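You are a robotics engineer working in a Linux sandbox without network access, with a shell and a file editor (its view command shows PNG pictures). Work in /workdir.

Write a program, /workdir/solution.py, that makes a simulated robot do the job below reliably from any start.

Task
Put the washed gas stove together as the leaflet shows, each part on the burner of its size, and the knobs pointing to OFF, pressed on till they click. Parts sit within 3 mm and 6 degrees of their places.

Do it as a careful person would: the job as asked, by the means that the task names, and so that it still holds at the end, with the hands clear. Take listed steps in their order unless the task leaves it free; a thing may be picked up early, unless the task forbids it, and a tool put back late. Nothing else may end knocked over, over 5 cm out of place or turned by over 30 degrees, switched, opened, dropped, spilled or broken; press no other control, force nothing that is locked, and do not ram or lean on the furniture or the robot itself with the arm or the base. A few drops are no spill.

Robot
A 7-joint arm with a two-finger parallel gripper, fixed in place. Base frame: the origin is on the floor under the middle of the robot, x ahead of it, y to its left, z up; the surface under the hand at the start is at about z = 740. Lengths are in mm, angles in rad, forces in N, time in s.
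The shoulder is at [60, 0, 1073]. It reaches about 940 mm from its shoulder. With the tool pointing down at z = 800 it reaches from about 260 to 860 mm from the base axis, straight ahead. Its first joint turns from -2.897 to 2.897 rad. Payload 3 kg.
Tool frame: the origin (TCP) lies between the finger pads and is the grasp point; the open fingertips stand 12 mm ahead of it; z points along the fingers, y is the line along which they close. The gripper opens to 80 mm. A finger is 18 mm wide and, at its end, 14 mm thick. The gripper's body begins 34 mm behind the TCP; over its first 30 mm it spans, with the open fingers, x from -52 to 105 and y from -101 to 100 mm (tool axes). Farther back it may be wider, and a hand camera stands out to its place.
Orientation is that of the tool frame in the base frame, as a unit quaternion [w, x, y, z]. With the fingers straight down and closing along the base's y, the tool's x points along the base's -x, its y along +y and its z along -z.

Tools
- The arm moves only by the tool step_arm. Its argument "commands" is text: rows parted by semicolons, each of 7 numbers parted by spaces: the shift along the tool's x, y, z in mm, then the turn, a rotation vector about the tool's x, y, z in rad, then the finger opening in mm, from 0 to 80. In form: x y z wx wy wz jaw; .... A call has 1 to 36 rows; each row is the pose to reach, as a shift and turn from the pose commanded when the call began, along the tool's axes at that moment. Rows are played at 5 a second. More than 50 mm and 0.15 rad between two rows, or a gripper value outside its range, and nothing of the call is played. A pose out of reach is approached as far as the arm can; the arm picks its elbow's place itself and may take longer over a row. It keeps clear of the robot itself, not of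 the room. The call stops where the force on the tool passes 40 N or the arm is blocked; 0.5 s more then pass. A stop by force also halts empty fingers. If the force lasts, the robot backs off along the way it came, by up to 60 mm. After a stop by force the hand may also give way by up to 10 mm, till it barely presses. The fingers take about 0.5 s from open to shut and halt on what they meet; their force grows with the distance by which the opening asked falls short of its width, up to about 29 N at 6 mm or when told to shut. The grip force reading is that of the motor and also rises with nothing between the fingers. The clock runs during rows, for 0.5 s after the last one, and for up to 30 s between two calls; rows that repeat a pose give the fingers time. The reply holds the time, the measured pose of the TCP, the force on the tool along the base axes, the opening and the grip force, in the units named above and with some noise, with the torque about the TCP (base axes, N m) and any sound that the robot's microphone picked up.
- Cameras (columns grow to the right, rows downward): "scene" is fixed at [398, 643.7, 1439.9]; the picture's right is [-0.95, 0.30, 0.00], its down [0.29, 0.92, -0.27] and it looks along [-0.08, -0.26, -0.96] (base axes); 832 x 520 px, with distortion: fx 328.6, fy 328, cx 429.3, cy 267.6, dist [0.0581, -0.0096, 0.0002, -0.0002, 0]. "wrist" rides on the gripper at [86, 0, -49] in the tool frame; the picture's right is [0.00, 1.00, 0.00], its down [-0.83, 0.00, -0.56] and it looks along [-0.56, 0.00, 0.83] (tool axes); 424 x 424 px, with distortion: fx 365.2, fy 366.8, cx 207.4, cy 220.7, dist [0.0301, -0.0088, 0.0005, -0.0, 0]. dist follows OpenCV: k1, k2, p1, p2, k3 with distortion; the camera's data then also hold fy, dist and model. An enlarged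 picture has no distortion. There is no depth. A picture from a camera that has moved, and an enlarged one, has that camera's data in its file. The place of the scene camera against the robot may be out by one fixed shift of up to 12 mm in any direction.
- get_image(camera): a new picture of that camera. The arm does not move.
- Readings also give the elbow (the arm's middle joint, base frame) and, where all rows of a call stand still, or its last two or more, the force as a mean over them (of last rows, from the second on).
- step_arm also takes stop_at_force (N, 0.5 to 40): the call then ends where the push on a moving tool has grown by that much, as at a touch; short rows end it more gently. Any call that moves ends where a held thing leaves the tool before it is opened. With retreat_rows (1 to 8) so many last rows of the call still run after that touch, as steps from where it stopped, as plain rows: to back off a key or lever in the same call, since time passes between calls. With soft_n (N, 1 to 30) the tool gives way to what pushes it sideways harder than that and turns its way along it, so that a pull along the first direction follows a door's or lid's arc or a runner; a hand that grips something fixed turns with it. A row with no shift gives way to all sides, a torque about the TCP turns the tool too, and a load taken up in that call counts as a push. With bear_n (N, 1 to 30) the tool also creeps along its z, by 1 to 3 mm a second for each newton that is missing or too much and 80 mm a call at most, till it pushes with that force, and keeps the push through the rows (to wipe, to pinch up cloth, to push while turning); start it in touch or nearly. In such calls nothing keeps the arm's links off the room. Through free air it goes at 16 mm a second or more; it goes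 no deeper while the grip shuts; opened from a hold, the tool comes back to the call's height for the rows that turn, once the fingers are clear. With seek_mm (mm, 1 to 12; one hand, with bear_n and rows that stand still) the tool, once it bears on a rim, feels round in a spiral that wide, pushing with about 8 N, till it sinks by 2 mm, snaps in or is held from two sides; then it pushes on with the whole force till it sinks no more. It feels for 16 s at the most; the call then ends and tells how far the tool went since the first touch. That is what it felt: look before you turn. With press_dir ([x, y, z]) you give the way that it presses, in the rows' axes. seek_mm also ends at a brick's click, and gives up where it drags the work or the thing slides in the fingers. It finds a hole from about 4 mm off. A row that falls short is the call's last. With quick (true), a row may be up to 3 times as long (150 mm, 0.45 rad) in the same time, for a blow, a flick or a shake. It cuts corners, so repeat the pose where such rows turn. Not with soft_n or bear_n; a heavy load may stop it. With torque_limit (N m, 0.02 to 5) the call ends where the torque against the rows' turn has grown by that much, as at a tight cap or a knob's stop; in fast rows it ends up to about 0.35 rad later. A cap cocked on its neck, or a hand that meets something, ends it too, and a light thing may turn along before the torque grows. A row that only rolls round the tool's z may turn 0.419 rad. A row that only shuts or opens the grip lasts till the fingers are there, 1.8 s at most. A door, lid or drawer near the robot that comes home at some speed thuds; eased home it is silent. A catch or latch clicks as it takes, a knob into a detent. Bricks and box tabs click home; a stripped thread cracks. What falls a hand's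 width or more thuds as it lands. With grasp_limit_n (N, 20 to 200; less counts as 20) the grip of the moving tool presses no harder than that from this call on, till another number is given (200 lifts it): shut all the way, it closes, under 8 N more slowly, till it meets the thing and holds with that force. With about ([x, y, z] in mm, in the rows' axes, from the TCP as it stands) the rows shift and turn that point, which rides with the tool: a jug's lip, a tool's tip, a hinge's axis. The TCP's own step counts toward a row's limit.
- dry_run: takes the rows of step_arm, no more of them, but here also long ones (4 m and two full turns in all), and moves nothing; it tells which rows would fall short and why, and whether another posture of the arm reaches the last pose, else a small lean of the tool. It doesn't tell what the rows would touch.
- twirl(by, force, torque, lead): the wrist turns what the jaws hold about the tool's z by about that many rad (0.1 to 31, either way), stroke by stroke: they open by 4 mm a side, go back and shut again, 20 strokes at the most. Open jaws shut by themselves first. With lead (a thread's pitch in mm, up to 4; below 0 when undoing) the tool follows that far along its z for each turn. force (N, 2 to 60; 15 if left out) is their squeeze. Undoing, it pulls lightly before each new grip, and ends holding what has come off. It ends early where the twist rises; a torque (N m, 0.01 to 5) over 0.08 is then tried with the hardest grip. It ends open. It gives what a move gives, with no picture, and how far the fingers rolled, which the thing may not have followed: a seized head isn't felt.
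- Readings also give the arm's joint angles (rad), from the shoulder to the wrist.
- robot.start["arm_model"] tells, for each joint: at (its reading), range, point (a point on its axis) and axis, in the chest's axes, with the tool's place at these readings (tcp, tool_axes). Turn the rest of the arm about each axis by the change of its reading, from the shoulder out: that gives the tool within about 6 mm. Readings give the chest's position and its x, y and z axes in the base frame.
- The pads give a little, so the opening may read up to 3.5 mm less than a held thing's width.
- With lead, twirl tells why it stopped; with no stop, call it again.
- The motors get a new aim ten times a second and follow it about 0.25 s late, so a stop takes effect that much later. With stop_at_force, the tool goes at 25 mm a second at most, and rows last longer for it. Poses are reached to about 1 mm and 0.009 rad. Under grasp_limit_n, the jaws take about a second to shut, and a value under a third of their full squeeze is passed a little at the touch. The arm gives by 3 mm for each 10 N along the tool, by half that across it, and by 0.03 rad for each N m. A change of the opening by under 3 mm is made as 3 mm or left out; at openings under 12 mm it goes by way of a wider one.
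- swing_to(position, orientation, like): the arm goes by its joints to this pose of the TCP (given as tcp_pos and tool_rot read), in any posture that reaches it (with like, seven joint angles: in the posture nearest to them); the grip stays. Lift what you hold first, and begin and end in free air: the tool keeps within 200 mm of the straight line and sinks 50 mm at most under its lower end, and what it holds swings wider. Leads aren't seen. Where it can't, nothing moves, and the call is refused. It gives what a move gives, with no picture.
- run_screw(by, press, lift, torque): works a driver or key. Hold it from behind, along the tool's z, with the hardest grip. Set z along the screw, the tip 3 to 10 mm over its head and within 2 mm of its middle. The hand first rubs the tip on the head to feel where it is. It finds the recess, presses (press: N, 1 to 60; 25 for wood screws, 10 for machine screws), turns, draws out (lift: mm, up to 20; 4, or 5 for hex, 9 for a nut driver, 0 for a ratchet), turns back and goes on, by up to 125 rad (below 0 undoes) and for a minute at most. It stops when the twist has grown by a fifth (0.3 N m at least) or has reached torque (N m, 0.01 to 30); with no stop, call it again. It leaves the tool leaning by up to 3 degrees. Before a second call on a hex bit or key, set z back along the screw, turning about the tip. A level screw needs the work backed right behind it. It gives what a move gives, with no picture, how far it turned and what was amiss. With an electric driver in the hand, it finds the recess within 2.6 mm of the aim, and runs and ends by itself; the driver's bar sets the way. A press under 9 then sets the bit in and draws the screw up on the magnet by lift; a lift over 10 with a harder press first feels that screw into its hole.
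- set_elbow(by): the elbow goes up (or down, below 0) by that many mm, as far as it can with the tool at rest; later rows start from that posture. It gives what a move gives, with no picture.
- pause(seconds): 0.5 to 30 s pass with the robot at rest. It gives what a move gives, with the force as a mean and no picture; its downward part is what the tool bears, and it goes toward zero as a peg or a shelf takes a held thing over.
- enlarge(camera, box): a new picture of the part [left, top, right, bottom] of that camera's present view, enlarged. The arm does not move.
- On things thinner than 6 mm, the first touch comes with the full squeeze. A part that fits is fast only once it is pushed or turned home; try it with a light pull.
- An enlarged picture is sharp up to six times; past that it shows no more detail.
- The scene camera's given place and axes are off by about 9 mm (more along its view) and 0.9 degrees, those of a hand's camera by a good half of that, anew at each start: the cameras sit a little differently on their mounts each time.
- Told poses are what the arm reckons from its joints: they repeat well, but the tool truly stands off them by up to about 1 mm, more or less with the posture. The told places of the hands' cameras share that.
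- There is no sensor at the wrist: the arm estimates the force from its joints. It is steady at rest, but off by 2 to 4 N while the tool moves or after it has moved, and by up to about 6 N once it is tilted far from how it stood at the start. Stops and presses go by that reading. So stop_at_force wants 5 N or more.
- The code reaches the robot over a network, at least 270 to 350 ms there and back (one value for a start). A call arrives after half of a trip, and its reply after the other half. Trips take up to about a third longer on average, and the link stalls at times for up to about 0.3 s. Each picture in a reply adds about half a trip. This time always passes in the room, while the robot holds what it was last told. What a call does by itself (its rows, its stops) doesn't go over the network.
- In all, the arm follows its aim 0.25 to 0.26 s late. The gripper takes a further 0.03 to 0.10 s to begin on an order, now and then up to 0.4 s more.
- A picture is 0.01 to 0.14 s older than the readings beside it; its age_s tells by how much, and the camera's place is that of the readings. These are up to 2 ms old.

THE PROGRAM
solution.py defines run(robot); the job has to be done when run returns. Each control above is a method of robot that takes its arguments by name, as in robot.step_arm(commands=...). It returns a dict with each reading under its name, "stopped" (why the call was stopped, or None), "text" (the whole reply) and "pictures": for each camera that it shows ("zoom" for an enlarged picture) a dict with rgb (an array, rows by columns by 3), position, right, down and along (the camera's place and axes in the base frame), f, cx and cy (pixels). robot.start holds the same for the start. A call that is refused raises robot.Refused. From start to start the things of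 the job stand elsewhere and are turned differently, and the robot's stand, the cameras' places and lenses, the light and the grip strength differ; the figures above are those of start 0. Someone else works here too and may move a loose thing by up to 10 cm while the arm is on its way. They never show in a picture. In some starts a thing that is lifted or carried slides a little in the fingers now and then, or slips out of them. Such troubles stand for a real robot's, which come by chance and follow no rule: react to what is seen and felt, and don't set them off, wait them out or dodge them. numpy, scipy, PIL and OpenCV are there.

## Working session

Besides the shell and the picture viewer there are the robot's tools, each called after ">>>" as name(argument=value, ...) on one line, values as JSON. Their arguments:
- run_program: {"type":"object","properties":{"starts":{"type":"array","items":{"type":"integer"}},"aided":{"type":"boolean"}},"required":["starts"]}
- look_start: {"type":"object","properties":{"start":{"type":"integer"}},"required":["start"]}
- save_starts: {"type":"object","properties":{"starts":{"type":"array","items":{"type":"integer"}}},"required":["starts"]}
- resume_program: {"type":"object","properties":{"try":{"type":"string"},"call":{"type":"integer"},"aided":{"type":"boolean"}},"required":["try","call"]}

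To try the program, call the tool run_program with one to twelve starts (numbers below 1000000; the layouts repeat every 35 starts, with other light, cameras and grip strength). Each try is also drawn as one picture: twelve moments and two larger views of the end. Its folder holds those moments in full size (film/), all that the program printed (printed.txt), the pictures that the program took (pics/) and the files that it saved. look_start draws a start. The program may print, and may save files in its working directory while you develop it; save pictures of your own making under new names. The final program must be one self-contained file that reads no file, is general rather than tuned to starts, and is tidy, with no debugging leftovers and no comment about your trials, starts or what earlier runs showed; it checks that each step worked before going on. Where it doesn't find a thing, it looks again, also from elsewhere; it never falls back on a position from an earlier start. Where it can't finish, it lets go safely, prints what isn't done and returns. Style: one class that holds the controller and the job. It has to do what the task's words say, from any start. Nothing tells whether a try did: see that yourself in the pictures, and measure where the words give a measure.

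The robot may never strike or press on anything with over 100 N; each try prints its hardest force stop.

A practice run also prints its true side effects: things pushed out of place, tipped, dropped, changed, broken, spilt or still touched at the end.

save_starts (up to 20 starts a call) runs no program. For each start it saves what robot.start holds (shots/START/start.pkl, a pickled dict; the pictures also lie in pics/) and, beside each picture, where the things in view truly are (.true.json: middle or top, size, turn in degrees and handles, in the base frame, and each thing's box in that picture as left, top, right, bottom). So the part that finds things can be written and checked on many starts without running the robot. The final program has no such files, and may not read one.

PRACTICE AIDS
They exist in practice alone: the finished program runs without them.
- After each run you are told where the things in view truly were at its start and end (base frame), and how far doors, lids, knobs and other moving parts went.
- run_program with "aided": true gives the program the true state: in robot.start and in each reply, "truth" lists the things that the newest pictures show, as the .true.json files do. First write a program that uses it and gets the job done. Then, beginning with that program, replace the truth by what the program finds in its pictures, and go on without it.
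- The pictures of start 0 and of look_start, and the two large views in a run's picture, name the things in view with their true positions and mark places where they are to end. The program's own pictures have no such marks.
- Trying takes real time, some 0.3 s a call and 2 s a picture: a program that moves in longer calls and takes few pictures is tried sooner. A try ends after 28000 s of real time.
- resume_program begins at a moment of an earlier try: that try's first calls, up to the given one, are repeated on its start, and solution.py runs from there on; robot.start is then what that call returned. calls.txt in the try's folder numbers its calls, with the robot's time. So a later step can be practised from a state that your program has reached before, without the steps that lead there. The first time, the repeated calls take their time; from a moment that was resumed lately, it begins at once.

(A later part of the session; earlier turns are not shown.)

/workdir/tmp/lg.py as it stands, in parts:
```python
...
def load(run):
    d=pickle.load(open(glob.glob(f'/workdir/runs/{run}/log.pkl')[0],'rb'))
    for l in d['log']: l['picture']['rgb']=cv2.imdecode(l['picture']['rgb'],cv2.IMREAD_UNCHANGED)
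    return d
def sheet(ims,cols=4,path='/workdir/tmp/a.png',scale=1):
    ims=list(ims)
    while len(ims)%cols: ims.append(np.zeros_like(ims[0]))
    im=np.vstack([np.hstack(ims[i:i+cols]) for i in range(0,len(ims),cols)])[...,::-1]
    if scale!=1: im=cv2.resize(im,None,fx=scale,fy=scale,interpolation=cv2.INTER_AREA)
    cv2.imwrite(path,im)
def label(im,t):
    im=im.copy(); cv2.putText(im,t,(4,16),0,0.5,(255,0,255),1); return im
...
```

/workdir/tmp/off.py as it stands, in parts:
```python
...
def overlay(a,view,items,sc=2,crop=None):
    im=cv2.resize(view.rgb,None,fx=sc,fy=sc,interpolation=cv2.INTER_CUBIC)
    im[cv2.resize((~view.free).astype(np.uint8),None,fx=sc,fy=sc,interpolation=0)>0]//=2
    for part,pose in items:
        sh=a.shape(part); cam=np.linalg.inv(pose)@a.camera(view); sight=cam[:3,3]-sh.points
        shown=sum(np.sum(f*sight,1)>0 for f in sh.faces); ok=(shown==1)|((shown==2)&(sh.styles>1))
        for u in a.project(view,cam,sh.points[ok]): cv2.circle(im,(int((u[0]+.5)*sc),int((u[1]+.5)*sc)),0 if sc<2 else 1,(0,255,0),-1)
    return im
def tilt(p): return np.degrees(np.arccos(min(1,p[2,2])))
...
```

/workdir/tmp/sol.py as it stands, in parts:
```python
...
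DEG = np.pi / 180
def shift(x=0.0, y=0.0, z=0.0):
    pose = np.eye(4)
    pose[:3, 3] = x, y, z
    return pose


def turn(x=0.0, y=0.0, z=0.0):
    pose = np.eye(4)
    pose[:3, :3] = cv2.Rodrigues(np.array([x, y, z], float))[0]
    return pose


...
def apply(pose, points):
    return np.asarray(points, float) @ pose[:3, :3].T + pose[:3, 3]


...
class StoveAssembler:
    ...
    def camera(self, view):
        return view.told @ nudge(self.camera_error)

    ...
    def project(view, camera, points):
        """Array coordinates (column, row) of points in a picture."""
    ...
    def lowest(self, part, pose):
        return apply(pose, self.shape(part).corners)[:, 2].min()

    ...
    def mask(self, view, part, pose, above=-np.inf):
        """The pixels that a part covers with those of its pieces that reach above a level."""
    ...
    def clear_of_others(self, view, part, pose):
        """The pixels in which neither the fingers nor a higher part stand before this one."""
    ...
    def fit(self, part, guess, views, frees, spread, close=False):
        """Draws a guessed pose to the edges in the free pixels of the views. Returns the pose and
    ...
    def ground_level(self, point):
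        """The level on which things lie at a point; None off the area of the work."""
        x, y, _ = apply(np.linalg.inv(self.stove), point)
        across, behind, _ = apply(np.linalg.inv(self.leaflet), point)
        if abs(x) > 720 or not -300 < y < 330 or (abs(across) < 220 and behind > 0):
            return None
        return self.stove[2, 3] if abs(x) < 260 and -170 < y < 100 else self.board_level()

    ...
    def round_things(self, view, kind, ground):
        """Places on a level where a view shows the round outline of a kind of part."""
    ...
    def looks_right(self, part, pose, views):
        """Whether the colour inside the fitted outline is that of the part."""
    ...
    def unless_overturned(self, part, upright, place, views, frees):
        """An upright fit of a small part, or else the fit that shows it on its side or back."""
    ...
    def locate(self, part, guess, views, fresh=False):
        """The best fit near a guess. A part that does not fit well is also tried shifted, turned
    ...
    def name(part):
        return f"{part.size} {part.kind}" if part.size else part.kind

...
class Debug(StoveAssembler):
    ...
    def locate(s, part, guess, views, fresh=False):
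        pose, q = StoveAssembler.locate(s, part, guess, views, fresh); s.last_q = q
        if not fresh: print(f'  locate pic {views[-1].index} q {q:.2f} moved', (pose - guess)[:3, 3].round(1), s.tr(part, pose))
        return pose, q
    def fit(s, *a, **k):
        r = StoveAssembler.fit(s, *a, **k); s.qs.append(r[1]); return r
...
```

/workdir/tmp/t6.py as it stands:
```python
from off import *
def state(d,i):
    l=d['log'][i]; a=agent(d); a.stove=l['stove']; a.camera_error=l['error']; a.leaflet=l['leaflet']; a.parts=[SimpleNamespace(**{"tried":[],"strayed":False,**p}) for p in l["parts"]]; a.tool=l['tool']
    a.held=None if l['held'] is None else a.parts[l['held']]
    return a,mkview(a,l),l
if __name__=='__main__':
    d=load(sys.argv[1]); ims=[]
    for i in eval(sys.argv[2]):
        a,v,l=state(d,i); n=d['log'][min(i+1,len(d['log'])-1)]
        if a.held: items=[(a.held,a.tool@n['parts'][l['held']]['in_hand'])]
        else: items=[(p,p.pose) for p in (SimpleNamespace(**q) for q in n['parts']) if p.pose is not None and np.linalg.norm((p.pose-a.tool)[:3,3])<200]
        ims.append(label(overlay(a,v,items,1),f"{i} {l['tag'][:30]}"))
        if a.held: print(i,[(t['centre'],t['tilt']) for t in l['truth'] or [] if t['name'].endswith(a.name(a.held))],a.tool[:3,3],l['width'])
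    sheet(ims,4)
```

>>> run_program(starts=[45,47,48,49,50], aided=true)

```text
start 45: the program ran to its end; ended at 1201 s after 413 calls; force stops 0; side effects: none; picture: runs/031_start45/film.png
truly, at the start (base frame, mm): gas stove middle [401.0, 370.0, 782.0], turned -45.0 degrees; large drip dish middle [839.0, 52.0, 754.0], turned -45.0 degrees; large burner crown middle [223.0, 760.0, 758.0], turned -45.0 degrees; large burner cap middle [732.0, 117.0, 755.0], turned -45.0 degrees; pan support middle [-21.0, 700.0, 775.0], turned -45.0 degrees; small drip dish middle [730.0, -58.0, 754.0], turned -45.0 degrees; small burner crown middle [3.0, 549.0, 754.0], turned -99.0 degrees; small burner cap middle [742.0, 209.0, 755.0], turned 54.0 degrees; pan support middle [156.0, 643.0, 775.0], turned -30.0 degrees; medium drip dish middle [612.0, 53.0, 754.0], turned -45.0 degrees; medium burner crown middle [93.0, 525.0, 758.0], turned -45.0 degrees; medium burner cap middle [658.0, 177.0, 755.0], turned -45.0 degrees; pan support middle [99.0, 820.0, 775.0], turned -15.0 degrees; stove knob middle [279.0, 697.0, 761.0], turned -45.0 degrees; stove knob middle [874.0, 206.0, 761.0], turned 13.0 degrees; stove knob middle [753.0, 352.0, 753.0], turned 68.0 degrees
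truly, at the end (base frame, mm): gas stove middle [401.0, 370.0, 782.0], turned -45.0 degrees; large drip dish middle [302.0, 510.0, 812.0], turned -160.0 degrees; large burner crown middle [300.0, 510.0, 826.0], turned -102.0 degrees; large burner cap middle [299.0, 510.0, 837.0], turned -76.0 degrees; pan support middle [301.0, 510.0, 833.0], turned -135.0 degrees; small drip dish middle [420.0, 389.0, 812.0], turned -111.0 degrees; small burner crown middle [420.0, 388.0, 826.0], turned -175.0 degrees; small burner cap middle [421.0, 388.0, 837.0], turned 24.0 degrees; pan support middle [540.0, 268.0, 833.0], turned -135.0 degrees; medium drip dish middle [539.0, 267.0, 812.0], turned -27.0 degrees; medium burner crown middle [540.0, 267.0, 826.0], turned -90.0 degrees; medium burner cap middle [540.0, 267.0, 837.0], turned -59.0 degrees; pan support middle [420.0, 390.0, 833.0], turned 45.0 degrees; stove knob middle [327.0, 297.0, 823.0], turned -46.0 degrees; stove knob middle [286.0, 413.0, 824.0], turned 46.0 degrees; stove knob middle [208.0, 418.0, 823.0], turned -45.0 degrees
 Not done: knob lookfor small crown, DROPPED small crown 0/0 e3, catch small crown x3, lookfor medium cap, DROPPED medium cap 0/0 e5, aside x8, lookfor knob x3, DROPPED knob 88/90 e1, turned knob True x2, room knob x6, FAIL knob x7
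calls 413 pics 146 sim 1200.8 cpu 228

start 47: the program ran to its end; ended at 1114 s after 403 calls; force stops 0; side effects: none; picture: runs/031_start47/film.png
truly, at the start (base frame, mm): gas stove middle [417.0, 389.0, 782.0], turned -45.0 degrees; large drip dish middle [839.0, 52.0, 754.0], turned -45.0 degrees; large burner crown middle [223.0, 760.0, 758.0], turned -45.0 degrees; large burner cap middle [732.0, 117.0, 755.0], turned -45.0 degrees; pan support middle [-21.0, 700.0, 775.0], turned -45.0 degrees; small drip dish middle [730.0, -58.0, 754.0], turned -45.0 degrees; small burner crown middle [19.0, 555.0, 758.0], turned -165.0 degrees; small burner cap middle [721.0, 226.0, 755.0], turned -45.0 degrees; pan support middle [155.0, 643.0, 775.0], turned -30.0 degrees; medium drip dish middle [612.0, 53.0, 754.0], turned -45.0 degrees; medium burner crown middle [93.0, 525.0, 758.0], turned -45.0 degrees; medium burner cap middle [658.0, 177.0, 755.0], turned -45.0 degrees; pan support middle [99.0, 820.0, 775.0], turned -15.0 degrees; stove knob middle [314.0, 714.0, 761.0], turned -86.0 degrees; stove knob middle [880.0, 144.0, 761.0], turned -141.0 degrees; stove knob middle [824.0, 192.0, 761.0], turned -162.0 degrees
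truly, at the end (base frame, mm): gas stove middle [417.0, 389.0, 782.0], turned -45.0 degrees; large drip dish middle [317.0, 527.0, 812.0], turned -159.0 degrees; large burner crown middle [316.0, 527.0, 826.0], turned -105.0 degrees; large burner cap middle [315.0, 528.0, 837.0], turned -45.0 degrees; pan support middle [316.0, 528.0, 833.0], turned -135.0 degrees; small drip dish middle [436.0, 408.0, 812.0], turned -135.0 degrees; small burner crown middle [436.0, 407.0, 826.0], turned 165.0 degrees; small burner cap middle [435.0, 408.0, 837.0], turned -90.0 degrees; pan support middle [555.0, 288.0, 833.0], turned -135.0 degrees; medium drip dish middle [557.0, 287.0, 812.0], turned -87.0 degrees; medium burner crown middle [556.0, 287.0, 826.0], turned -13.0 degrees; medium burner cap middle [556.0, 287.0, 837.0], turned -90.0 degrees; pan support middle [436.0, 408.0, 833.0], turned 45.0 degrees; stove knob middle [223.0, 436.0, 823.0], turned -44.0 degrees; stove knob middle [344.0, 315.0, 823.0], turned -45.0 degrees; stove knob middle [464.0, 195.0, 823.0], turned -45.0 degrees
 The stove is put together. lookfor medium crown, DROPPED medium crown 0/0 e3, lookfor large cap, DROPPED large cap 0/0 e6, aside x2, lookfor knob x2, DROPPED knob 174/0 e12, turned knob True x1
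calls 403 pics 134 sim 1113.4 cpu 97

start 48: the program ran to its end; ended at 1305 s after 448 calls; force stops 0; side effects: none; picture: runs/031_start48/film.png
truly, at the start (base frame, mm): gas stove middle [470.0, -170.0, 782.0], turned -90.0 degrees; large drip dish middle [530.0, -707.0, 754.0], turned -90.0 degrees; large burner crown middle [595.0, 230.0, 758.0], turned -90.0 degrees; large burner cap middle [500.0, -585.0, 755.0], turned -90.0 degrees; pan support middle [380.0, 360.0, 775.0], turned -90.0 degrees; small drip dish middle [375.0, -707.0, 754.0], turned -90.0 degrees; small burner crown middle [313.0, 239.0, 758.0], turned -15.0 degrees; small burner cap middle [570.0, -473.0, 755.0], turned 2.0 degrees; pan support middle [465.0, 195.0, 775.0], turned -75.0 degrees; medium drip dish middle [345.0, -540.0, 754.0], turned -93.0 degrees; medium burner crown middle [337.0, 155.0, 758.0], turned -90.0 degrees; medium burner cap middle [476.0, -477.0, 755.0], turned -170.0 degrees; pan support middle [550.0, 360.0, 775.0], turned -60.0 degrees; stove knob middle [590.0, 145.0, 761.0], turned -90.0 degrees; stove knob middle [678.0, -593.0, 759.0], turned -106.0 degrees; stove knob middle [600.0, -547.0, 761.0], turned -69.0 degrees
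truly, at the end (base frame, mm): gas stove middle [470.0, -170.0, 782.0], turned -90.0 degrees; large drip dish middle [496.0, 0.0, 812.0], turned -158.0 degrees; large burner crown middle [496.0, 0.0, 826.0], turned -105.0 degrees; large burner cap middle [496.0, 0.0, 837.0], turned -136.0 degrees; pan support middle [497.0, -341.0, 833.0], turned -180.0 degrees; small drip dish middle [496.0, -170.0, 812.0], turned 15.0 degrees; small burner crown middle [496.0, -170.0, 826.0], turned -150.0 degrees; small burner cap middle [496.0, -169.0, 837.0], turned 2.0 degrees; pan support middle [496.0, -170.0, 833.0], turned -89.0 degrees; medium drip dish middle [496.0, -341.0, 812.0], turned -140.0 degrees; medium burner crown middle [496.0, -341.0, 826.0], turned -121.0 degrees; medium burner cap middle [496.0, -341.0, 837.0], turned 145.0 degrees; pan support middle [496.0, -1.0, 833.0], turned -90.0 degrees; stove knob middle [366.0, 0.0, 823.0], turned -90.0 degrees; stove knob middle [734.0, -584.0, 754.0], turned 110.0 degrees; stove knob middle [366.0, -170.0, 823.0], turned -90.0 degrees
 Not done: knob lookfor large crown, FAIL large crown, lookfor small crown, lookfor medium crown, DROPPED medium crown 0/0 e3, lookfor large cap, DROPPED large cap 0/0 e6, lookfor small cap x20, FAIL small cap x3, aside x8, lookfor knob, room knob x7, FAIL knob x7
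calls 448 pics 168 sim 1305.3 cpu 133

start 49: the program ran to its end; ended at 978 s after 371 calls; force stops 0; side effects: none; picture: runs/031_start49/film.png
truly, at the start (base frame, mm): gas stove middle [470.0, 80.0, 782.0], turned -90.0 degrees; large drip dish middle [530.0, -457.0, 754.0], turned -90.0 degrees; large burner crown middle [595.0, 480.0, 758.0], turned -90.0 degrees; large burner cap middle [500.0, -335.0, 755.0], turned -90.0 degrees; pan support middle [380.0, 610.0, 775.0], turned -90.0 degrees; small drip dish middle [375.0, -457.0, 754.0], turned -90.0 degrees; small burner crown middle [315.0, 493.0, 758.0], turned -39.0 degrees; small burner cap middle [570.0, -250.0, 755.0], turned -90.0 degrees; pan support middle [465.0, 445.0, 775.0], turned -75.0 degrees; medium drip dish middle [369.0, -311.0, 754.0], turned -1.0 degrees; medium burner crown middle [337.0, 405.0, 758.0], turned -90.0 degrees; medium burner cap middle [490.0, -240.0, 755.0], turned -90.0 degrees; pan support middle [550.0, 610.0, 775.0], turned -60.0 degrees; stove knob middle [590.0, 395.0, 761.0], turned -90.0 degrees; stove knob middle [684.0, -372.0, 758.0], turned -16.0 degrees; stove knob middle [682.0, -268.0, 758.0], turned 144.0 degrees
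truly, at the end (base frame, mm): gas stove middle [470.0, 80.0, 782.0], turned -90.0 degrees; large drip dish middle [497.0, 250.0, 812.0], turned -42.0 degrees; large burner crown middle [496.0, 251.0, 826.0], turned -45.0 degrees; large burner cap middle [496.0, 250.0, 837.0], turned -45.0 degrees; pan support middle [496.0, 249.0, 833.0], turned 0.0 degrees; small drip dish middle [496.0, 80.0, 812.0], turned -164.0 degrees; small burner crown middle [496.0, 79.0, 826.0], turned 6.0 degrees; small burner cap middle [496.0, 79.0, 837.0], turned -90.0 degrees; pan support middle [497.0, 79.0, 833.0], turned -90.0 degrees; medium drip dish middle [497.0, -90.0, 812.0], turned -21.0 degrees; pan support middle [496.0, -90.0, 833.0], turned 0.0 degrees; stove knob middle [366.0, 250.0, 823.0], turned -90.0 degrees; stove knob middle [366.0, -90.0, 823.0], turned -90.0 degrees; stove knob middle [366.0, 80.0, 823.0], turned -90.0 degrees; stove leaflet middle [794.0, 116.0, 873.0], turned -97.0 degrees
 The stove is put together. lookfor medium crown, DROPPED medium crown 0/0 e3, lookfor large cap, DROPPED large cap 0/0 e6, aside, lookfor knob, DROPPED knob 0/0 e1 x1
calls 371 pics 123 sim 977.4 cpu 89

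start 50: the program ran to its end; ended at 796 s after 227 calls; force stops 0; side effects: none; picture: runs/031_start50/film.png
truly, at the start (base frame, mm): gas stove middle [470.0, 80.0, 782.0], turned -90.0 degrees; large drip dish middle [530.0, -457.0, 754.0], turned -90.0 degrees; large burner crown middle [595.0, 475.0, 758.0], turned -92.0 degrees; large burner cap middle [500.0, -335.0, 755.0], turned -90.0 degrees; pan support middle [384.0, 611.0, 775.0], turned -92.0 degrees; small drip dish middle [375.0, -457.0, 754.0], turned -90.0 degrees; small burner crown middle [336.0, 492.0, 758.0], turned -92.0 degrees; small burner cap middle [570.0, -250.0, 755.0], turned -90.0 degrees; pan support middle [464.0, 443.0, 775.0], turned -77.0 degrees; medium drip dish middle [344.0, -304.0, 754.0], turned -81.0 degrees; medium burner crown middle [335.0, 407.0, 758.0], turned -92.0 degrees; medium burner cap middle [490.0, -240.0, 755.0], turned -90.0 degrees; pan support middle [554.0, 606.0, 775.0], turned -62.0 degrees; stove knob middle [622.0, 411.0, 761.0], turned -94.0 degrees; stove knob middle [682.0, -224.0, 758.0], turned -90.0 degrees; stove knob middle [719.0, -443.0, 753.0], turned 144.0 degrees
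truly, at the end (base frame, mm): gas stove middle [470.0, 80.0, 782.0], turned -90.0 degrees; large drip dish middle [495.0, 249.0, 812.0], turned -72.0 degrees; large burner crown middle [496.0, 250.0, 826.0], turned -72.0 degrees; large burner cap middle [496.0, 251.0, 837.0], turned 180.0 degrees; pan support middle [384.0, 611.0, 775.0], turned -92.0 degrees; small drip dish middle [496.0, 80.0, 812.0], turned -161.0 degrees; small burner crown middle [496.0, 79.0, 826.0], turned -167.0 degrees; small burner cap middle [565.0, -194.0, 752.0], turned -84.0 degrees; pan support middle [464.0, 443.0, 775.0], turned -77.0 degrees; medium drip dish middle [496.0, -89.0, 812.0], turned -117.0 degrees; medium burner crown middle [497.0, -91.0, 826.0], turned 132.0 degrees; medium burner cap middle [497.0, -91.0, 837.0], turned -75.0 degrees; pan support middle [554.0, 606.0, 775.0], turned -62.0 degrees; stove knob middle [622.0, 411.0, 761.0], turned -94.0 degrees; stove knob middle [683.0, -224.0, 758.0], turned -90.0 degrees; stove knob middle [719.0, -443.0, 753.0], turned 144.0 degrees
 Not done: small burner cap, pan support, pan support, pan support, knob, knob, knob catch medium dish x2, lookfor large crown, DROPPED large crown 0/0 e3, lookfor small cap, room small cap x7, FAIL small cap x7, catch medium cap x1
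calls 227 pics 82 sim 796.0 cpu 234
```

```bash
cd /workdir && echo 50; grep -n -A14 "DROP small burner cap" runs/031_start50/diag.txt | cut -c1-170; echo; echo 48; grep -n -B3 -A26 "^== small burner cap" runs/031_start48/diag.txt | head -50 | cut -c1-170; echo ...; n=$(grep -n "^== knob\|DROP knob" runs/031_start48/diag.txt | head -1 | cut -d: -f1); tail -n +$n runs/031_start48/diag.txt | grep -v "load pic\|still pic\|untwist" | head -50 | cut -c1-150
```

```text
50
88:DROP small burner cap 30 90
89-  plan c1.1 lean 0->30 w46 yaw 146->92
90-  locate pic 64 q 0.86 moved [-0.4  1.  -0.7] vs truth [-1.   0.5  0.5] tilt 0.2/0 dyaw 0.0
91-  still pic 65 True q 0.86 
92-  load pic 66 True w 44.6 q 0.95/0.95 off [-0.6 -0.6  0.1] [-0.3  0.1 -0.1] vs truth [-1.1  0.9  0.4] tilt 0.4/0 dyaw 0.0
93-   ! 187 travel carry ['heard: thud', 'stopped in row 9: the held thing left the tool; the commanded pose is now the measured one'] [ 541. -205.  877.]
94-  LOOKFOR small burner cap pic 67
95-  found [276.  71. -65.] vs truth [ 1.2  0.7 -3.5] tilt 28.9/28 dyaw 0.0
96-  load pic 67 False w 0.0 q 0.35/0.61 off [-0.6 -0.6  0.1] [-0.3  0.1 -0.1] 
97-== small burner cap small [276.  71. -65.] call 193
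98-  MAKEROOM
99-  plan NONE
100-== medium burner cap medium [320.  -6. -59.] call 195
101-  plan c2.6 lean 10->10 w56 yaw 119->117
102-  locate pic 70 q 0.72 moved [ 0.2  3.4 -0.7] vs truth [-0.5  2.8 -0.5] tilt 0.2/0 dyaw 0.0

48
102-  locate pic 75 q 0.92 moved [ 0.5 -0.2 -1.4] vs truth [ 0.5 -0.4 -0.1] tilt 0.5/0 dyaw 0.0
103-  misplacement [ 0.6 -1.4  0.5  0. ]
104-  SEATED vs truth [-0.1 -0.1  1.3] tilt 0.0/0 dyaw 0.0
105:== small burner cap small [303.  74. -58.] call 202
106-  plan c2.5 lean 10->10 w46 yaw 148->126
107-  locate pic 76 q 0.72 moved [0.3 0.9 0.4] vs truth [-0.   0.7  1.5] tilt 0.2/0 dyaw 0.0
108-  LOOKFOR small burner cap pic 77
109-  found [303.  74. -59.] vs truth [ 0.3 -0.3  0.7] tilt 0.1/0 dyaw 0.0
110-  plan c2.5 lean 10->10 w46 yaw 133->111
111-  locate pic 78 q 0.70 moved [-0.5  3.6 -1. ] vs truth [-0.2  3.3 -0.3] tilt 0.3/0 dyaw 0.0
112-  LOOKFOR small burner cap pic 79
113-  found [303.  74. -59.] vs truth [ 0.  -0.4  0.8] tilt 0.1/0 dyaw 0.0
114-  plan c2.5 lean 10->10 w46 yaw 133->111
115-  locate pic 80 q 0.74 moved [-0.1  1.2  0.9] vs truth [-0.1  0.8  1.6] tilt 0.3/0 dyaw 0.0
116-  LOOKFOR small burner cap pic 81
117-  found [303.  74. -59.] vs truth [-0.1 -0.2  0.6] tilt 0.1/0 dyaw 0.0
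118-  plan c2.5 lean 10->10 w46 yaw 133->111
119-  locate pic 82 q 0.73 moved [-0.1  4.  -1.1] vs truth [-0.2  3.9 -0.5] tilt 0.3/0 dyaw 0.0
120-  LOOKFOR small burner cap pic 83
121-  found [303.  74. -59.] vs truth [ 0.  -0.4  0.7] tilt 0.1/0 dyaw 0.0
122-  plan c2.5 lean 10->10 w46 yaw 133->111
123-  locate pic 84 q 0.72 moved [-0.   1.1  0.7] vs truth [-0.   0.7  1.4] tilt 0.2/0 dyaw 0.0
124-  LOOKFOR small burner cap pic 85
125-  found [303.  74. -59.] vs truth [-0.2 -0.4  0.7] tilt 0.1/0 dyaw 0.0
126-  plan c2.5 lean 10->10 w46 yaw 133->111
127-  locate pic 86 q 0.71 moved [0.2 1.4 0.8] vs truth [-0.   1.   1.4] tilt 0.2/0 dyaw 0.0
128-  LOOKFOR small burner cap pic 87
129-  found [303.  74. -59.] vs truth [ 0.2 -0.4  0.6] tilt 0.1/0 dyaw 0.0
130-== medium burner cap medium [307. -20. -58.] call 228
131-  plan c2.5 lean 10->10 w56 yaw 139->83
--
137-  locate pic 93 q 0.88 moved [0.3 0.  0.2] vs truth [0.2 0.8 1.5] tilt 0.5/0 dyaw 0.0
138-  misplacement [0.3 0.2 0.5 0. ]
139-  SEATED vs truth [-0.1  0.9  1.3] tilt 0.0/0 dyaw 0.0
140:== small burner cap small [303.  74. -59.] call 243
141-  plan c2.5 lean 10->10 w46 yaw 133->111
142-  locate pic 94 q 0.71 moved [-0.6  3.8 -1.1] vs truth [-0.2  3.5 -0.4] tilt 0.3/0 dyaw 0.0
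143-  LOOKFOR small burner cap pic 95
144-  found [303.  74. -59.] vs truth [ 0.1 -0.3  0.7] tilt 0.1/0 dyaw 0.0
145-  plan c2.5 lean 10->10 w46 yaw 133->111
146-  locate pic 96 q 0.74 moved [-0.1  1.1  0.7] vs truth [0.  0.8 1.4] tilt 0.3/0 dyaw 0.0
147-  LOOKFOR small burner cap pic 97
148-  found [303.  74. -59.] vs truth [ 0.1 -0.3  0.7] tilt 0.1/0 dyaw 0.0
149-  plan c2.5 lean 10->10 w46 yaw 133->111
150-  locate pic 98 q 0.73 moved [-0.1  1.4  0.8] vs truth [-0.   1.   1.5] tilt 0.3/0 dyaw 0.0
151-  LOOKFOR small burner cap pic 99
152-  found [303.  74. -59.] vs truth [ 0.1 -0.6  0.7] tilt 0.1/0 dyaw 0.0
153-  plan c2.5 lean 10->10 w46 yaw 133->111
154-  locate pic 100 q 0.72 moved [0.  1.5 0.6] vs truth [0.1 0.9 1.3] tilt 0.3/0 dyaw 0.0
155-  LOOKFOR small burner cap pic 101
...
== knob large [-315.   94.  -58.] call 368
  plan c5.7 lean 6->6 w11 yaw -15->0
  locate pic 144 q 0.95 moved [ 0.4  0.1 -0.4] vs truth [ 0.2 -0.   0.5] tilt 0.0/0 dyaw -0.1
    put err [ 0.5 -0.1  3.8] entry [0.1 0.1] F [0.9, -2.8, 0.9] w 11.1
   ! 389 glide glide ['heard: snap'] [368.  -0. 839.]
    press err [0.  0.  7.6] F [-6.7, -2.0, 25.9] w 11.1
  locate pic 148 q 0.86 moved [ 0.   0.1 -0.6] vs truth [-0.1 -0.  -0.3] tilt 0.1/0 dyaw -0.3
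  misplacement [ 0.1 -0.6  0.1  0.3]
  SEATED vs truth [-0.1 -0.1  0.3] tilt 0.0/0 dyaw 0.0
== knob small [377. 104. -58.] call 393
  plan c2.1 lean 6->6 w11 yaw 68->29
  locate pic 149 q 0.95 moved [ 0.4  0.6 -0.4] vs truth [0.1 0.  0.5] tilt 0.1/0 dyaw 0.5
    put err [ 0.6 -0.2  4. ] entry [0.3 0.1] F [-0.6, -2.3, 2.1] w 11.1
   ! 410 glide glide ['heard: snap'] [ 367. -170.  839.]
    press err [-0.4  0.1  6.2] F [-4.0, 1.9, 18.4] w 11.1
  locate pic 153 q 0.87 moved [ 0.2  0.3 -0.6] vs truth [ 0.1  0.2 -0.3] tilt 0.1/0 dyaw 0.3
  misplacement [ 0.3 -0.6  0.1  0.3]
  SEATED vs truth [-0.1 -0.1  0.3] tilt 0.0/0 dyaw 0.0
-- aside [421. 181. -58.]
  plan c4.3 lean 28->28 w11 yaw -16->97
  locate pic 154 q 0.87 moved [-3.6 -2.2 -2. ] vs truth [ 0.3 -0.6  0.7] tilt 22.4/24 dyaw -2.3
  plan c11.3 lean 28->44 w36 yaw 15->112
  locate pic 155 q 0.85 moved [ 0.4 -0.1 -0.3] vs truth [ 0.7 -0.7  0.4] tilt 22.4/24 dyaw -2.1
   ! 425 travel carry ['heard: thud', 'stopped in row 8: the held thing left the tool; the commanded pose is now the measured one'] [ 648. -572.  868.
  LOOKFOR knob pic 158
  found [411. 238. -65.] vs truth [ 2.6 -4.9 -1.6] tilt 37.5/134 dyaw 24.4
== knob medium [411. 238. -65.] call 433
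  MAKEROOM
-- aside [411. 238. -65.]
  plan NONE
== knob medium [409. 227. -57.] call 435
  MAKEROOM
-- aside [409. 227. -57.]
  plan NONE
== knob medium [421. 238. -64.] call 437
  MAKEROOM
-- aside [421. 238. -64.]
  plan NONE
== knob medium [410. 236. -66.] call 439
  MAKEROOM
-- aside [410. 236. -66.]
  plan NONE
== knob medium [405. 230. -57.] call 441
  MAKEROOM
-- aside [405. 230. -57.]
  plan NONE
== knob medium [405. 230. -57.] call 443
  MAKEROOM
-- aside [405. 230. -57.]
  plan NONE
```

```bash
cd /workdir && echo 45; n=$(grep -n "DROP knob" runs/031_start45/diag.txt | head -1 | cut -d: -f1); tail -n +$n runs/031_start45/diag.txt | grep -v "untwist" | head -48 | cut -c1-150; echo 47;  n=$(grep -n "DROP knob" runs/031_start47/diag.txt | head -1 | cut -d: -f1); tail -n +$n runs/031_start47/diag.txt | grep -v "untwist" | head -22 | cut -c1-150
```

```text
45
DROP knob 60 110
  plan c0.6 lean 10->50 w11 yaw 161->73
  locate pic 107 q 0.93 moved [-0.7 -1.6 -1.6] vs truth [-0.9 -0.3 -0.9] tilt 0.3/0 dyaw -0.6
  still pic 108 True q 0.93 
  load pic 109 True w 11.0 q 0.77/0.91 off [ 1.7  0.4 -1.7] [-0.3  0.2 -0.2] vs truth [ 0.4 -0.1  0.7] tilt 0.4/0 dyaw -0.6
  load pic 110 True w 11.0 q 0.97/0.97 off [ 2.1 -0.1 -1.1] [-0.3  0.2 -0.2] vs truth [0.6 0.3 0.7] tilt 59.8/59 dyaw -0.1
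  LOOKFOR knob pic 111
  found [-97. -77.  17.] vs truth [ 0.7  0.3 -0. ] tilt 88.0/90 dyaw -176.0
== knob small [-97. -77.  17.] call 335
TURN UP knob call 335
  plan NONE
  LOOKFOR knob pic 113
  found [-40. -54.  -2.] vs truth [ 76.4 -32.2 -10.3] tilt 45.5/90 dyaw 46.4
  MAKEROOM
-- aside [-40. -54.  -2.]
  plan NONE
== knob small [-318.  117.  -58.] call 347
  plan c2.4 lean 6->6 w11 yaw -32->-3
  locate pic 119 q 0.92 moved [ 0.2 -0.4 -0.9] vs truth [ 0.9 -0.  -0.4] tilt 0.2/0 dyaw -0.7
  still pic 120 True q 0.93 
  load pic 121 True w 11.0 q 0.99/0.99 off [-0.  -0.1 -0.1] [0.1 0.1 0.1] vs truth [ 1.   0.7 -1. ] tilt 0.2/0 dyaw 0.3
  load pic 122 True w 11.0 q 0.99/0.99 off [ 0.3 -0.3  0.1] [0.1 0.1 0.1] vs truth [ 0.6  1.  -0.3] tilt 0.3/0 dyaw -0.2
    put err [0.2 0.3 3.1] entry [ 0. -0.] F [0.2, -0.7, -0.5] w 11.0
   ! 364 glide glide ['heard: snap'] [328. 298. 838.]
    press err [ 0.1 -0.1  6.3] F [-1.9, -4.9, 16.5] w 11.0
  locate pic 123 q 0.88 moved [-0.   0.3 -1.2] vs truth [ 0.2  0.7 -1.4] tilt 0.0/0 dyaw -0.3
  misplacement [ 0.3 -1.2  0.   0.9]
  SEATED vs truth [ 0.3  0.4 -0.2] tilt 0.0/0 dyaw 0.6
== knob medium [-40. -54.  -2.] call 368
  MAKEROOM
-- aside [-40. -54.  -2.]
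  plan NONE
== knob medium [-108.  -79.    1.] call 370
-- aside [-108.  -79.    1.]
  plan c10.4 lean 15->18 w36 yaw 26->92
  locate pic 125 q 0.85 moved [10.4 -4.6 17.4] vs truth [2.  2.  0.8] tilt 90.1/90 dyaw 17.0
  plan NONE
== knob medium [-98. -75.  19.] call 374
TURN UP knob call 374
  plan NONE
  LOOKFOR knob pic 127
  found [26. 53.  2.] vs truth [145.3 112.1  -2.3] tilt 16.6/0 dyaw 165.0
  MAKEROOM
-- aside [26. 53.  2.]
  plan NONE
== knob medium [-106.  -78.    1.] call 406
  MAKEROOM
-- aside [-106.  -78.    1.]
47
DROP knob 45 90
  plan c1.2 lean 10->35 w11 yaw 128->75
  locate pic 113 q 0.94 moved [-3.   0.9 -1.2] vs truth [-1.2  0.1 -0.9] tilt 0.2/0 dyaw -0.6
  still pic 114 True q 0.93 
    <genexpr> err [-0.5  0.   0.2] F [1.6, -0.9, -0.5] w 24.6
  load pic 115 True w 11.1 q 0.91/0.91 off [-0.5  0.  -0.1] [-0.1  0.3 -0.2] vs truth [-1.6  0.1 -0.8] tilt 0.2/0 dyaw -0.6
  load pic 116 True w 11.1 q 0.86/0.86 off [-0.2  0.1 -0.1] [-0.   0.2 -0.1] vs truth [-0.   0.5 -2.2] tilt 45.1/45 dyaw -0.2
   ! 351 grip let_go ['heard: thud'] [305. 426. 918.]
  LOOKFOR knob pic 117
  found [-74. -80.  13.] vs truth [  0.3   0.7 -12.5] tilt 174.4/0 dyaw -51.9
== knob medium [-74. -80.  13.] call 356
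TURN UP knob call 356
  plan c3.1 lean 10->14 w36 yaw 90->67
  locate pic 119 q 0.85 moved [ 0.1  0.5 -0.5] vs truth [ -0.2   0.  -13.1] tilt 178.0/0 dyaw -9.8
  plan c3.2 lean 0->2 w36 yaw -83->87
  locate pic 120 q 0.87 moved [ 1.5 -0.9  0.1] vs truth [  1.6  -0.8 -13. ] tilt 178.7/0 dyaw -75.1
  still pic 121 True q 0.77 
  load pic 122 True w 33.9 q 0.45/0.45 off [ 0.1 -0.1  0.3] [-0.   0.2  0. ] vs truth [  1.6  -0.3 -13. ] tilt 178.7/0 dyaw -83.5
  load pic 123 True w 33.9 q 0.55/0.57 off [ 0.1 -0.1  0.3] [-0.   0.2  0. ] vs truth [  0.1   1.7 -13.7] tilt 179.8/1 dyaw 32.1
  LOOKFOR knob pic 124
  found [ 229. -124.   -0.] vs truth [0.5 0.6 0.7] tilt 0.0/0 dyaw -1.6
  plan c1.2 lean 6->6 w11 yaw -106->19
```

```bash
cd /workdir/tmp && export OMP_NUM_THREADS=1 && cat > t43.py <<'E'
from t6 import *
ims=[]
for run,idx in (('031_start48',(76,77,78,158,159)),('031_start50',(67,68,69,78,79)),('031_start45',(111,112,113,125,127))):
    d=load(run)
    for i in idx: ims.append(label(d['log'][i]['picture']['rgb'],f'{run[-2:]} {i}'))
sheet(ims,5,scale=.75)
d=load('031_start48')
for i in (76,78,80):
    a,v,l=state(d,i); p=[q for q in a.parts if a.name(q)=='small burner cap'][0]; pose,q=a.locate(p,p.pose,[v])
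    inside=a.mask(v,p,pose).astype(np.uint8); around=(cv2.dilate(inside,np.ones((13,13),np.uint8))>inside)&v.free
    print(np.median(v.smooth[inside>0],0),np.percentile(v.smooth[around],[50,75,90],axis=0).round().tolist())
E
python t43.py
```

```text
[57.46 49.56 42.57] [[69.0, 54.0, 43.0], [81.0, 69.0, 56.0], [93.0, 79.0, 65.0]]
[63.95 55.16 47.69] [[71.0, 57.0, 42.0], [87.0, 71.0, 58.0], [101.0, 86.0, 71.0]]
[62.48 53.89 46.44] [[77.0, 60.0, 45.0], [89.0, 75.0, 61.0], [102.0, 87.0, 71.0]]
```

View /workdir/tmp/a.png

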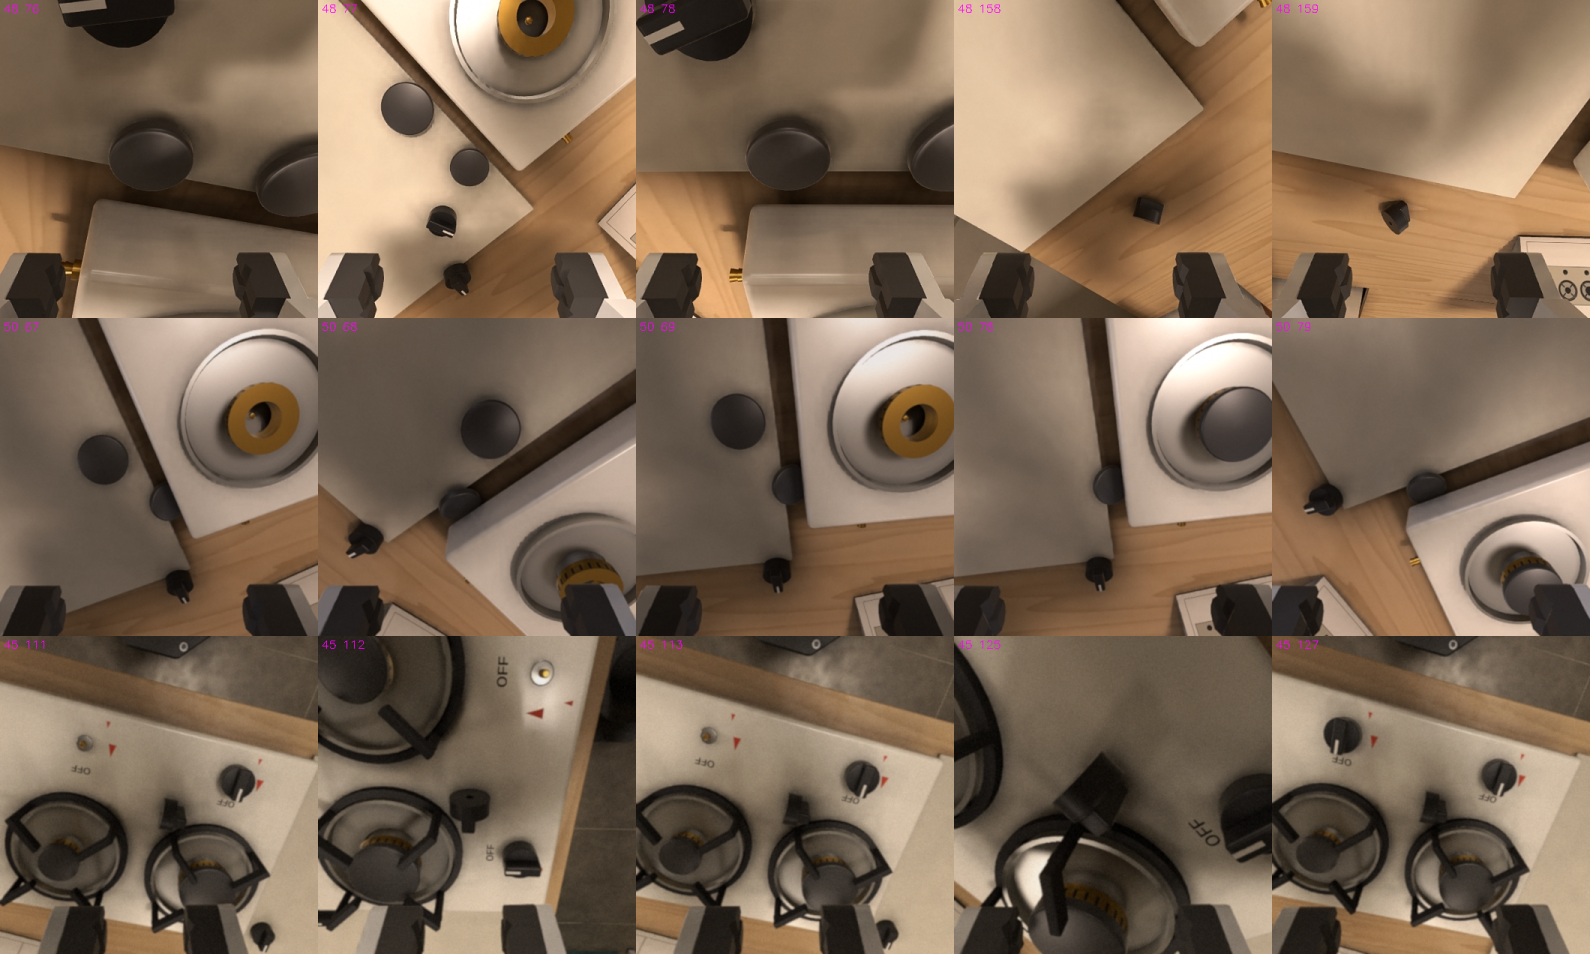

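```bash
cd /workdir/tmp && export OMP_NUM_THREADS=1 && cat > t44.py <<'E'
from t6 import *
for run,idx in (('031_start48',(158,159,160,161)),('031_start45',(111,113,127))):
    d=load(run)
    for i in idx:
        a,v,l=state(d,i); p=SimpleNamespace(kind='knob',size=None,strayed=True)
        T=[t for t in l['truth'] if t['name'].endswith('knob') and t['tilt']>60]
        if not T: continue
        t=T[0]; c=np.array(t['centre']); a.parts=[q for q in a.parts if q.burner]
        g=a.ground_level(c); pl=[q for q in a.round_things(v,'knob',g) if np.linalg.norm(q.pose[:2,3]-c[:2])<25]
        print(run,i,t['tilt'],c,[(round(float(q.score),2),(q.pose[:2,3]-c[:2]).round().tolist()) for q in pl])
        for q in pl:
            fr=a.clear_of_others(v,p,q.pose); p.strayed=False; up=a.locate(p,q.pose,[v],True); p.strayed=True; b=a.locate(p,q.pose,[v],True)
            o=a.unless_overturned(p,(up[0],0.),q.pose[:3,3],[v],[fr])
            print('    up %.2f %d'%(up[1],tilt(up[0])),'all %.2f %d'%(b[1],tilt(b[0])),'over %.2f %d'%(o[1],tilt(o[0])),(apply(o[0],[0,0,13.5])-c).round(),a.looks_right(p,q.pose,[v]))
E
python t44.py
```

```text
031_start48 158 134 [ 734. -584.  754.] [(0.47, [-8.0, 3.0])]
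    up 0.59 23 all 0.59 23 over 0.00 23 [-3.  0.  7.] True
031_start48 159 134 [ 734. -584.  754.] [(0.53, [-18.0, -8.0])]
    up 0.58 0 all 0.58 0 over 0.00 0 [ 1. -3.  1.] True
031_start48 160 134 [ 734. -584.  754.] [(0.51, [0.0, -2.0]), (0.46, [-7.0, 12.0])]
    up 0.73 37 all 0.73 37 over 0.00 37 [ 3. -5. -2.] True
    up 0.73 37 all 0.73 37 over 0.00 37 [ 3. -5. -2.] True
031_start48 161 134 [ 734. -584.  754.] [(0.49, [-10.0, 2.0])]
    up 0.60 27 all 0.60 27 over 0.00 27 [-6.  2.  8.] True
031_start45 111 90 [286. 413. 824.] [(0.39, [-4.0, -2.0]), (0.35, [8.0, 17.0])]
    up 0.50 26 all 0.79 81 over 0.79 81 [0. 2. 2.] True
    up 0.52 0 all 0.52 0 over 0.00 0 [ 7. 19. -4.] True
031_start45 113 90 [286. 413. 824.] [(0.38, [-3.0, -3.0]), (0.34, [4.0, 12.0])]
    up 0.55 29 all 0.84 85 over 0.84 85 [4. 5. 2.] True
    up 0.65 32 all 0.65 32 over 0.00 32 [  7.  15. -14.] True
031_start45 127 90 [286. 413. 824.] [(0.38, [-3.0, -2.0]), (0.35, [6.0, 14.0])]
    up 0.58 23 all 0.79 84 over 0.79 84 [3. 4. 2.] True
    up 0.60 23 all 0.60 23 over 0.00 23 [ 6. 14. -4.] True
```

```bash
cd /workdir/tmp && export OMP_NUM_THREADS=1 && cat > t45.py <<'E'
from t6 import *
ims=[]
d=load('031_start48')
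for i in (158,159,160,161,162,163):
    a,v,l=state(d,i); p=SimpleNamespace(kind='knob',size=None,strayed=True)
    t=[t for t in l['truth'] if t['name'].endswith('knob') and t['tilt']>60][0]; c=np.array(t['centre'])
    sp=(15,15,4,.25,.25,.3)
    S=[shift(*c)@turn(z=y*DEG)@turn(y=tl*DEG)@turn(z=s*DEG)@shift(z=-13.5) for tl in (134,) for y in range(0,360,15) for s in range(0,360,30)]
    R=sorted(((*a.fit(p,s,[v],[v.free],sp),s) for s in S),key=lambda f:-f[1]); b=R[0]
    print(i,[(round(float(r[1]),2),round(tilt(r[0])),r[0][2,:2].round(2).tolist()) for r in R[:3]],(apply(b[0],[0,0,13.5])-c).round(1),a.lowest(p,b[0]).round(1))
    u=a.project(v,a.camera(v),c); dist=np.linalg.norm(a.camera(v)[:3,3]-c); r=365*32/dist
    for items in ([],[(p,b[0])]):
        im=overlay(a,v,items,3); k=100/(3*r); M=np.array([[k,0,100-3*u[0]*k],[0,k,100-3*u[1]*k]])
        ims.append(label(cv2.warpAffine((255*(im/255.)**.6).astype(np.uint8),M,(200,200),flags=cv2.INTER_CUBIC),str(i)))
sheet(ims,6)
E
python t45.py
```

```text
158 [(0.89, 134, [0.63, 0.35]), (0.89, 134, [-0.63, -0.35]), (0.78, 132, [0.74, 0.05])] [ 0.4 -1.2  0.1] 735.3
159 [(0.93, 133, [-0.73, 0.03]), (0.93, 133, [0.73, -0.03]), (0.9, 133, [0.73, 0.03])] [ 0.3 -0.2 -0.1] 739.8
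160 [(0.91, 135, [0.71, -0.04]), (0.91, 134, [-0.59, -0.4]), (0.91, 135, [-0.71, 0.04])] [ 1.1 -1.2 -0.3] 739.7
161 [(0.79, 134, [0.72, -0.01]), (0.79, 134, [-0.72, 0.01]), (0.79, 133, [-0.63, -0.36])] [-0.6 -0.2 -0.1] 739.9
162 [(0.97, 134, [-0.72, 0.03]), (0.97, 134, [0.72, -0.03]), (0.96, 134, [-0.72, -0.02])] [ 0.6 -0.5 -0.2] 739.8
163 [(0.94, 135, [-0.64, 0.3]), (0.94, 135, [0.64, -0.3]), (0.93, 133, [0.62, -0.38])] [ 0.5 -1.8 -0.4] 735.5
```

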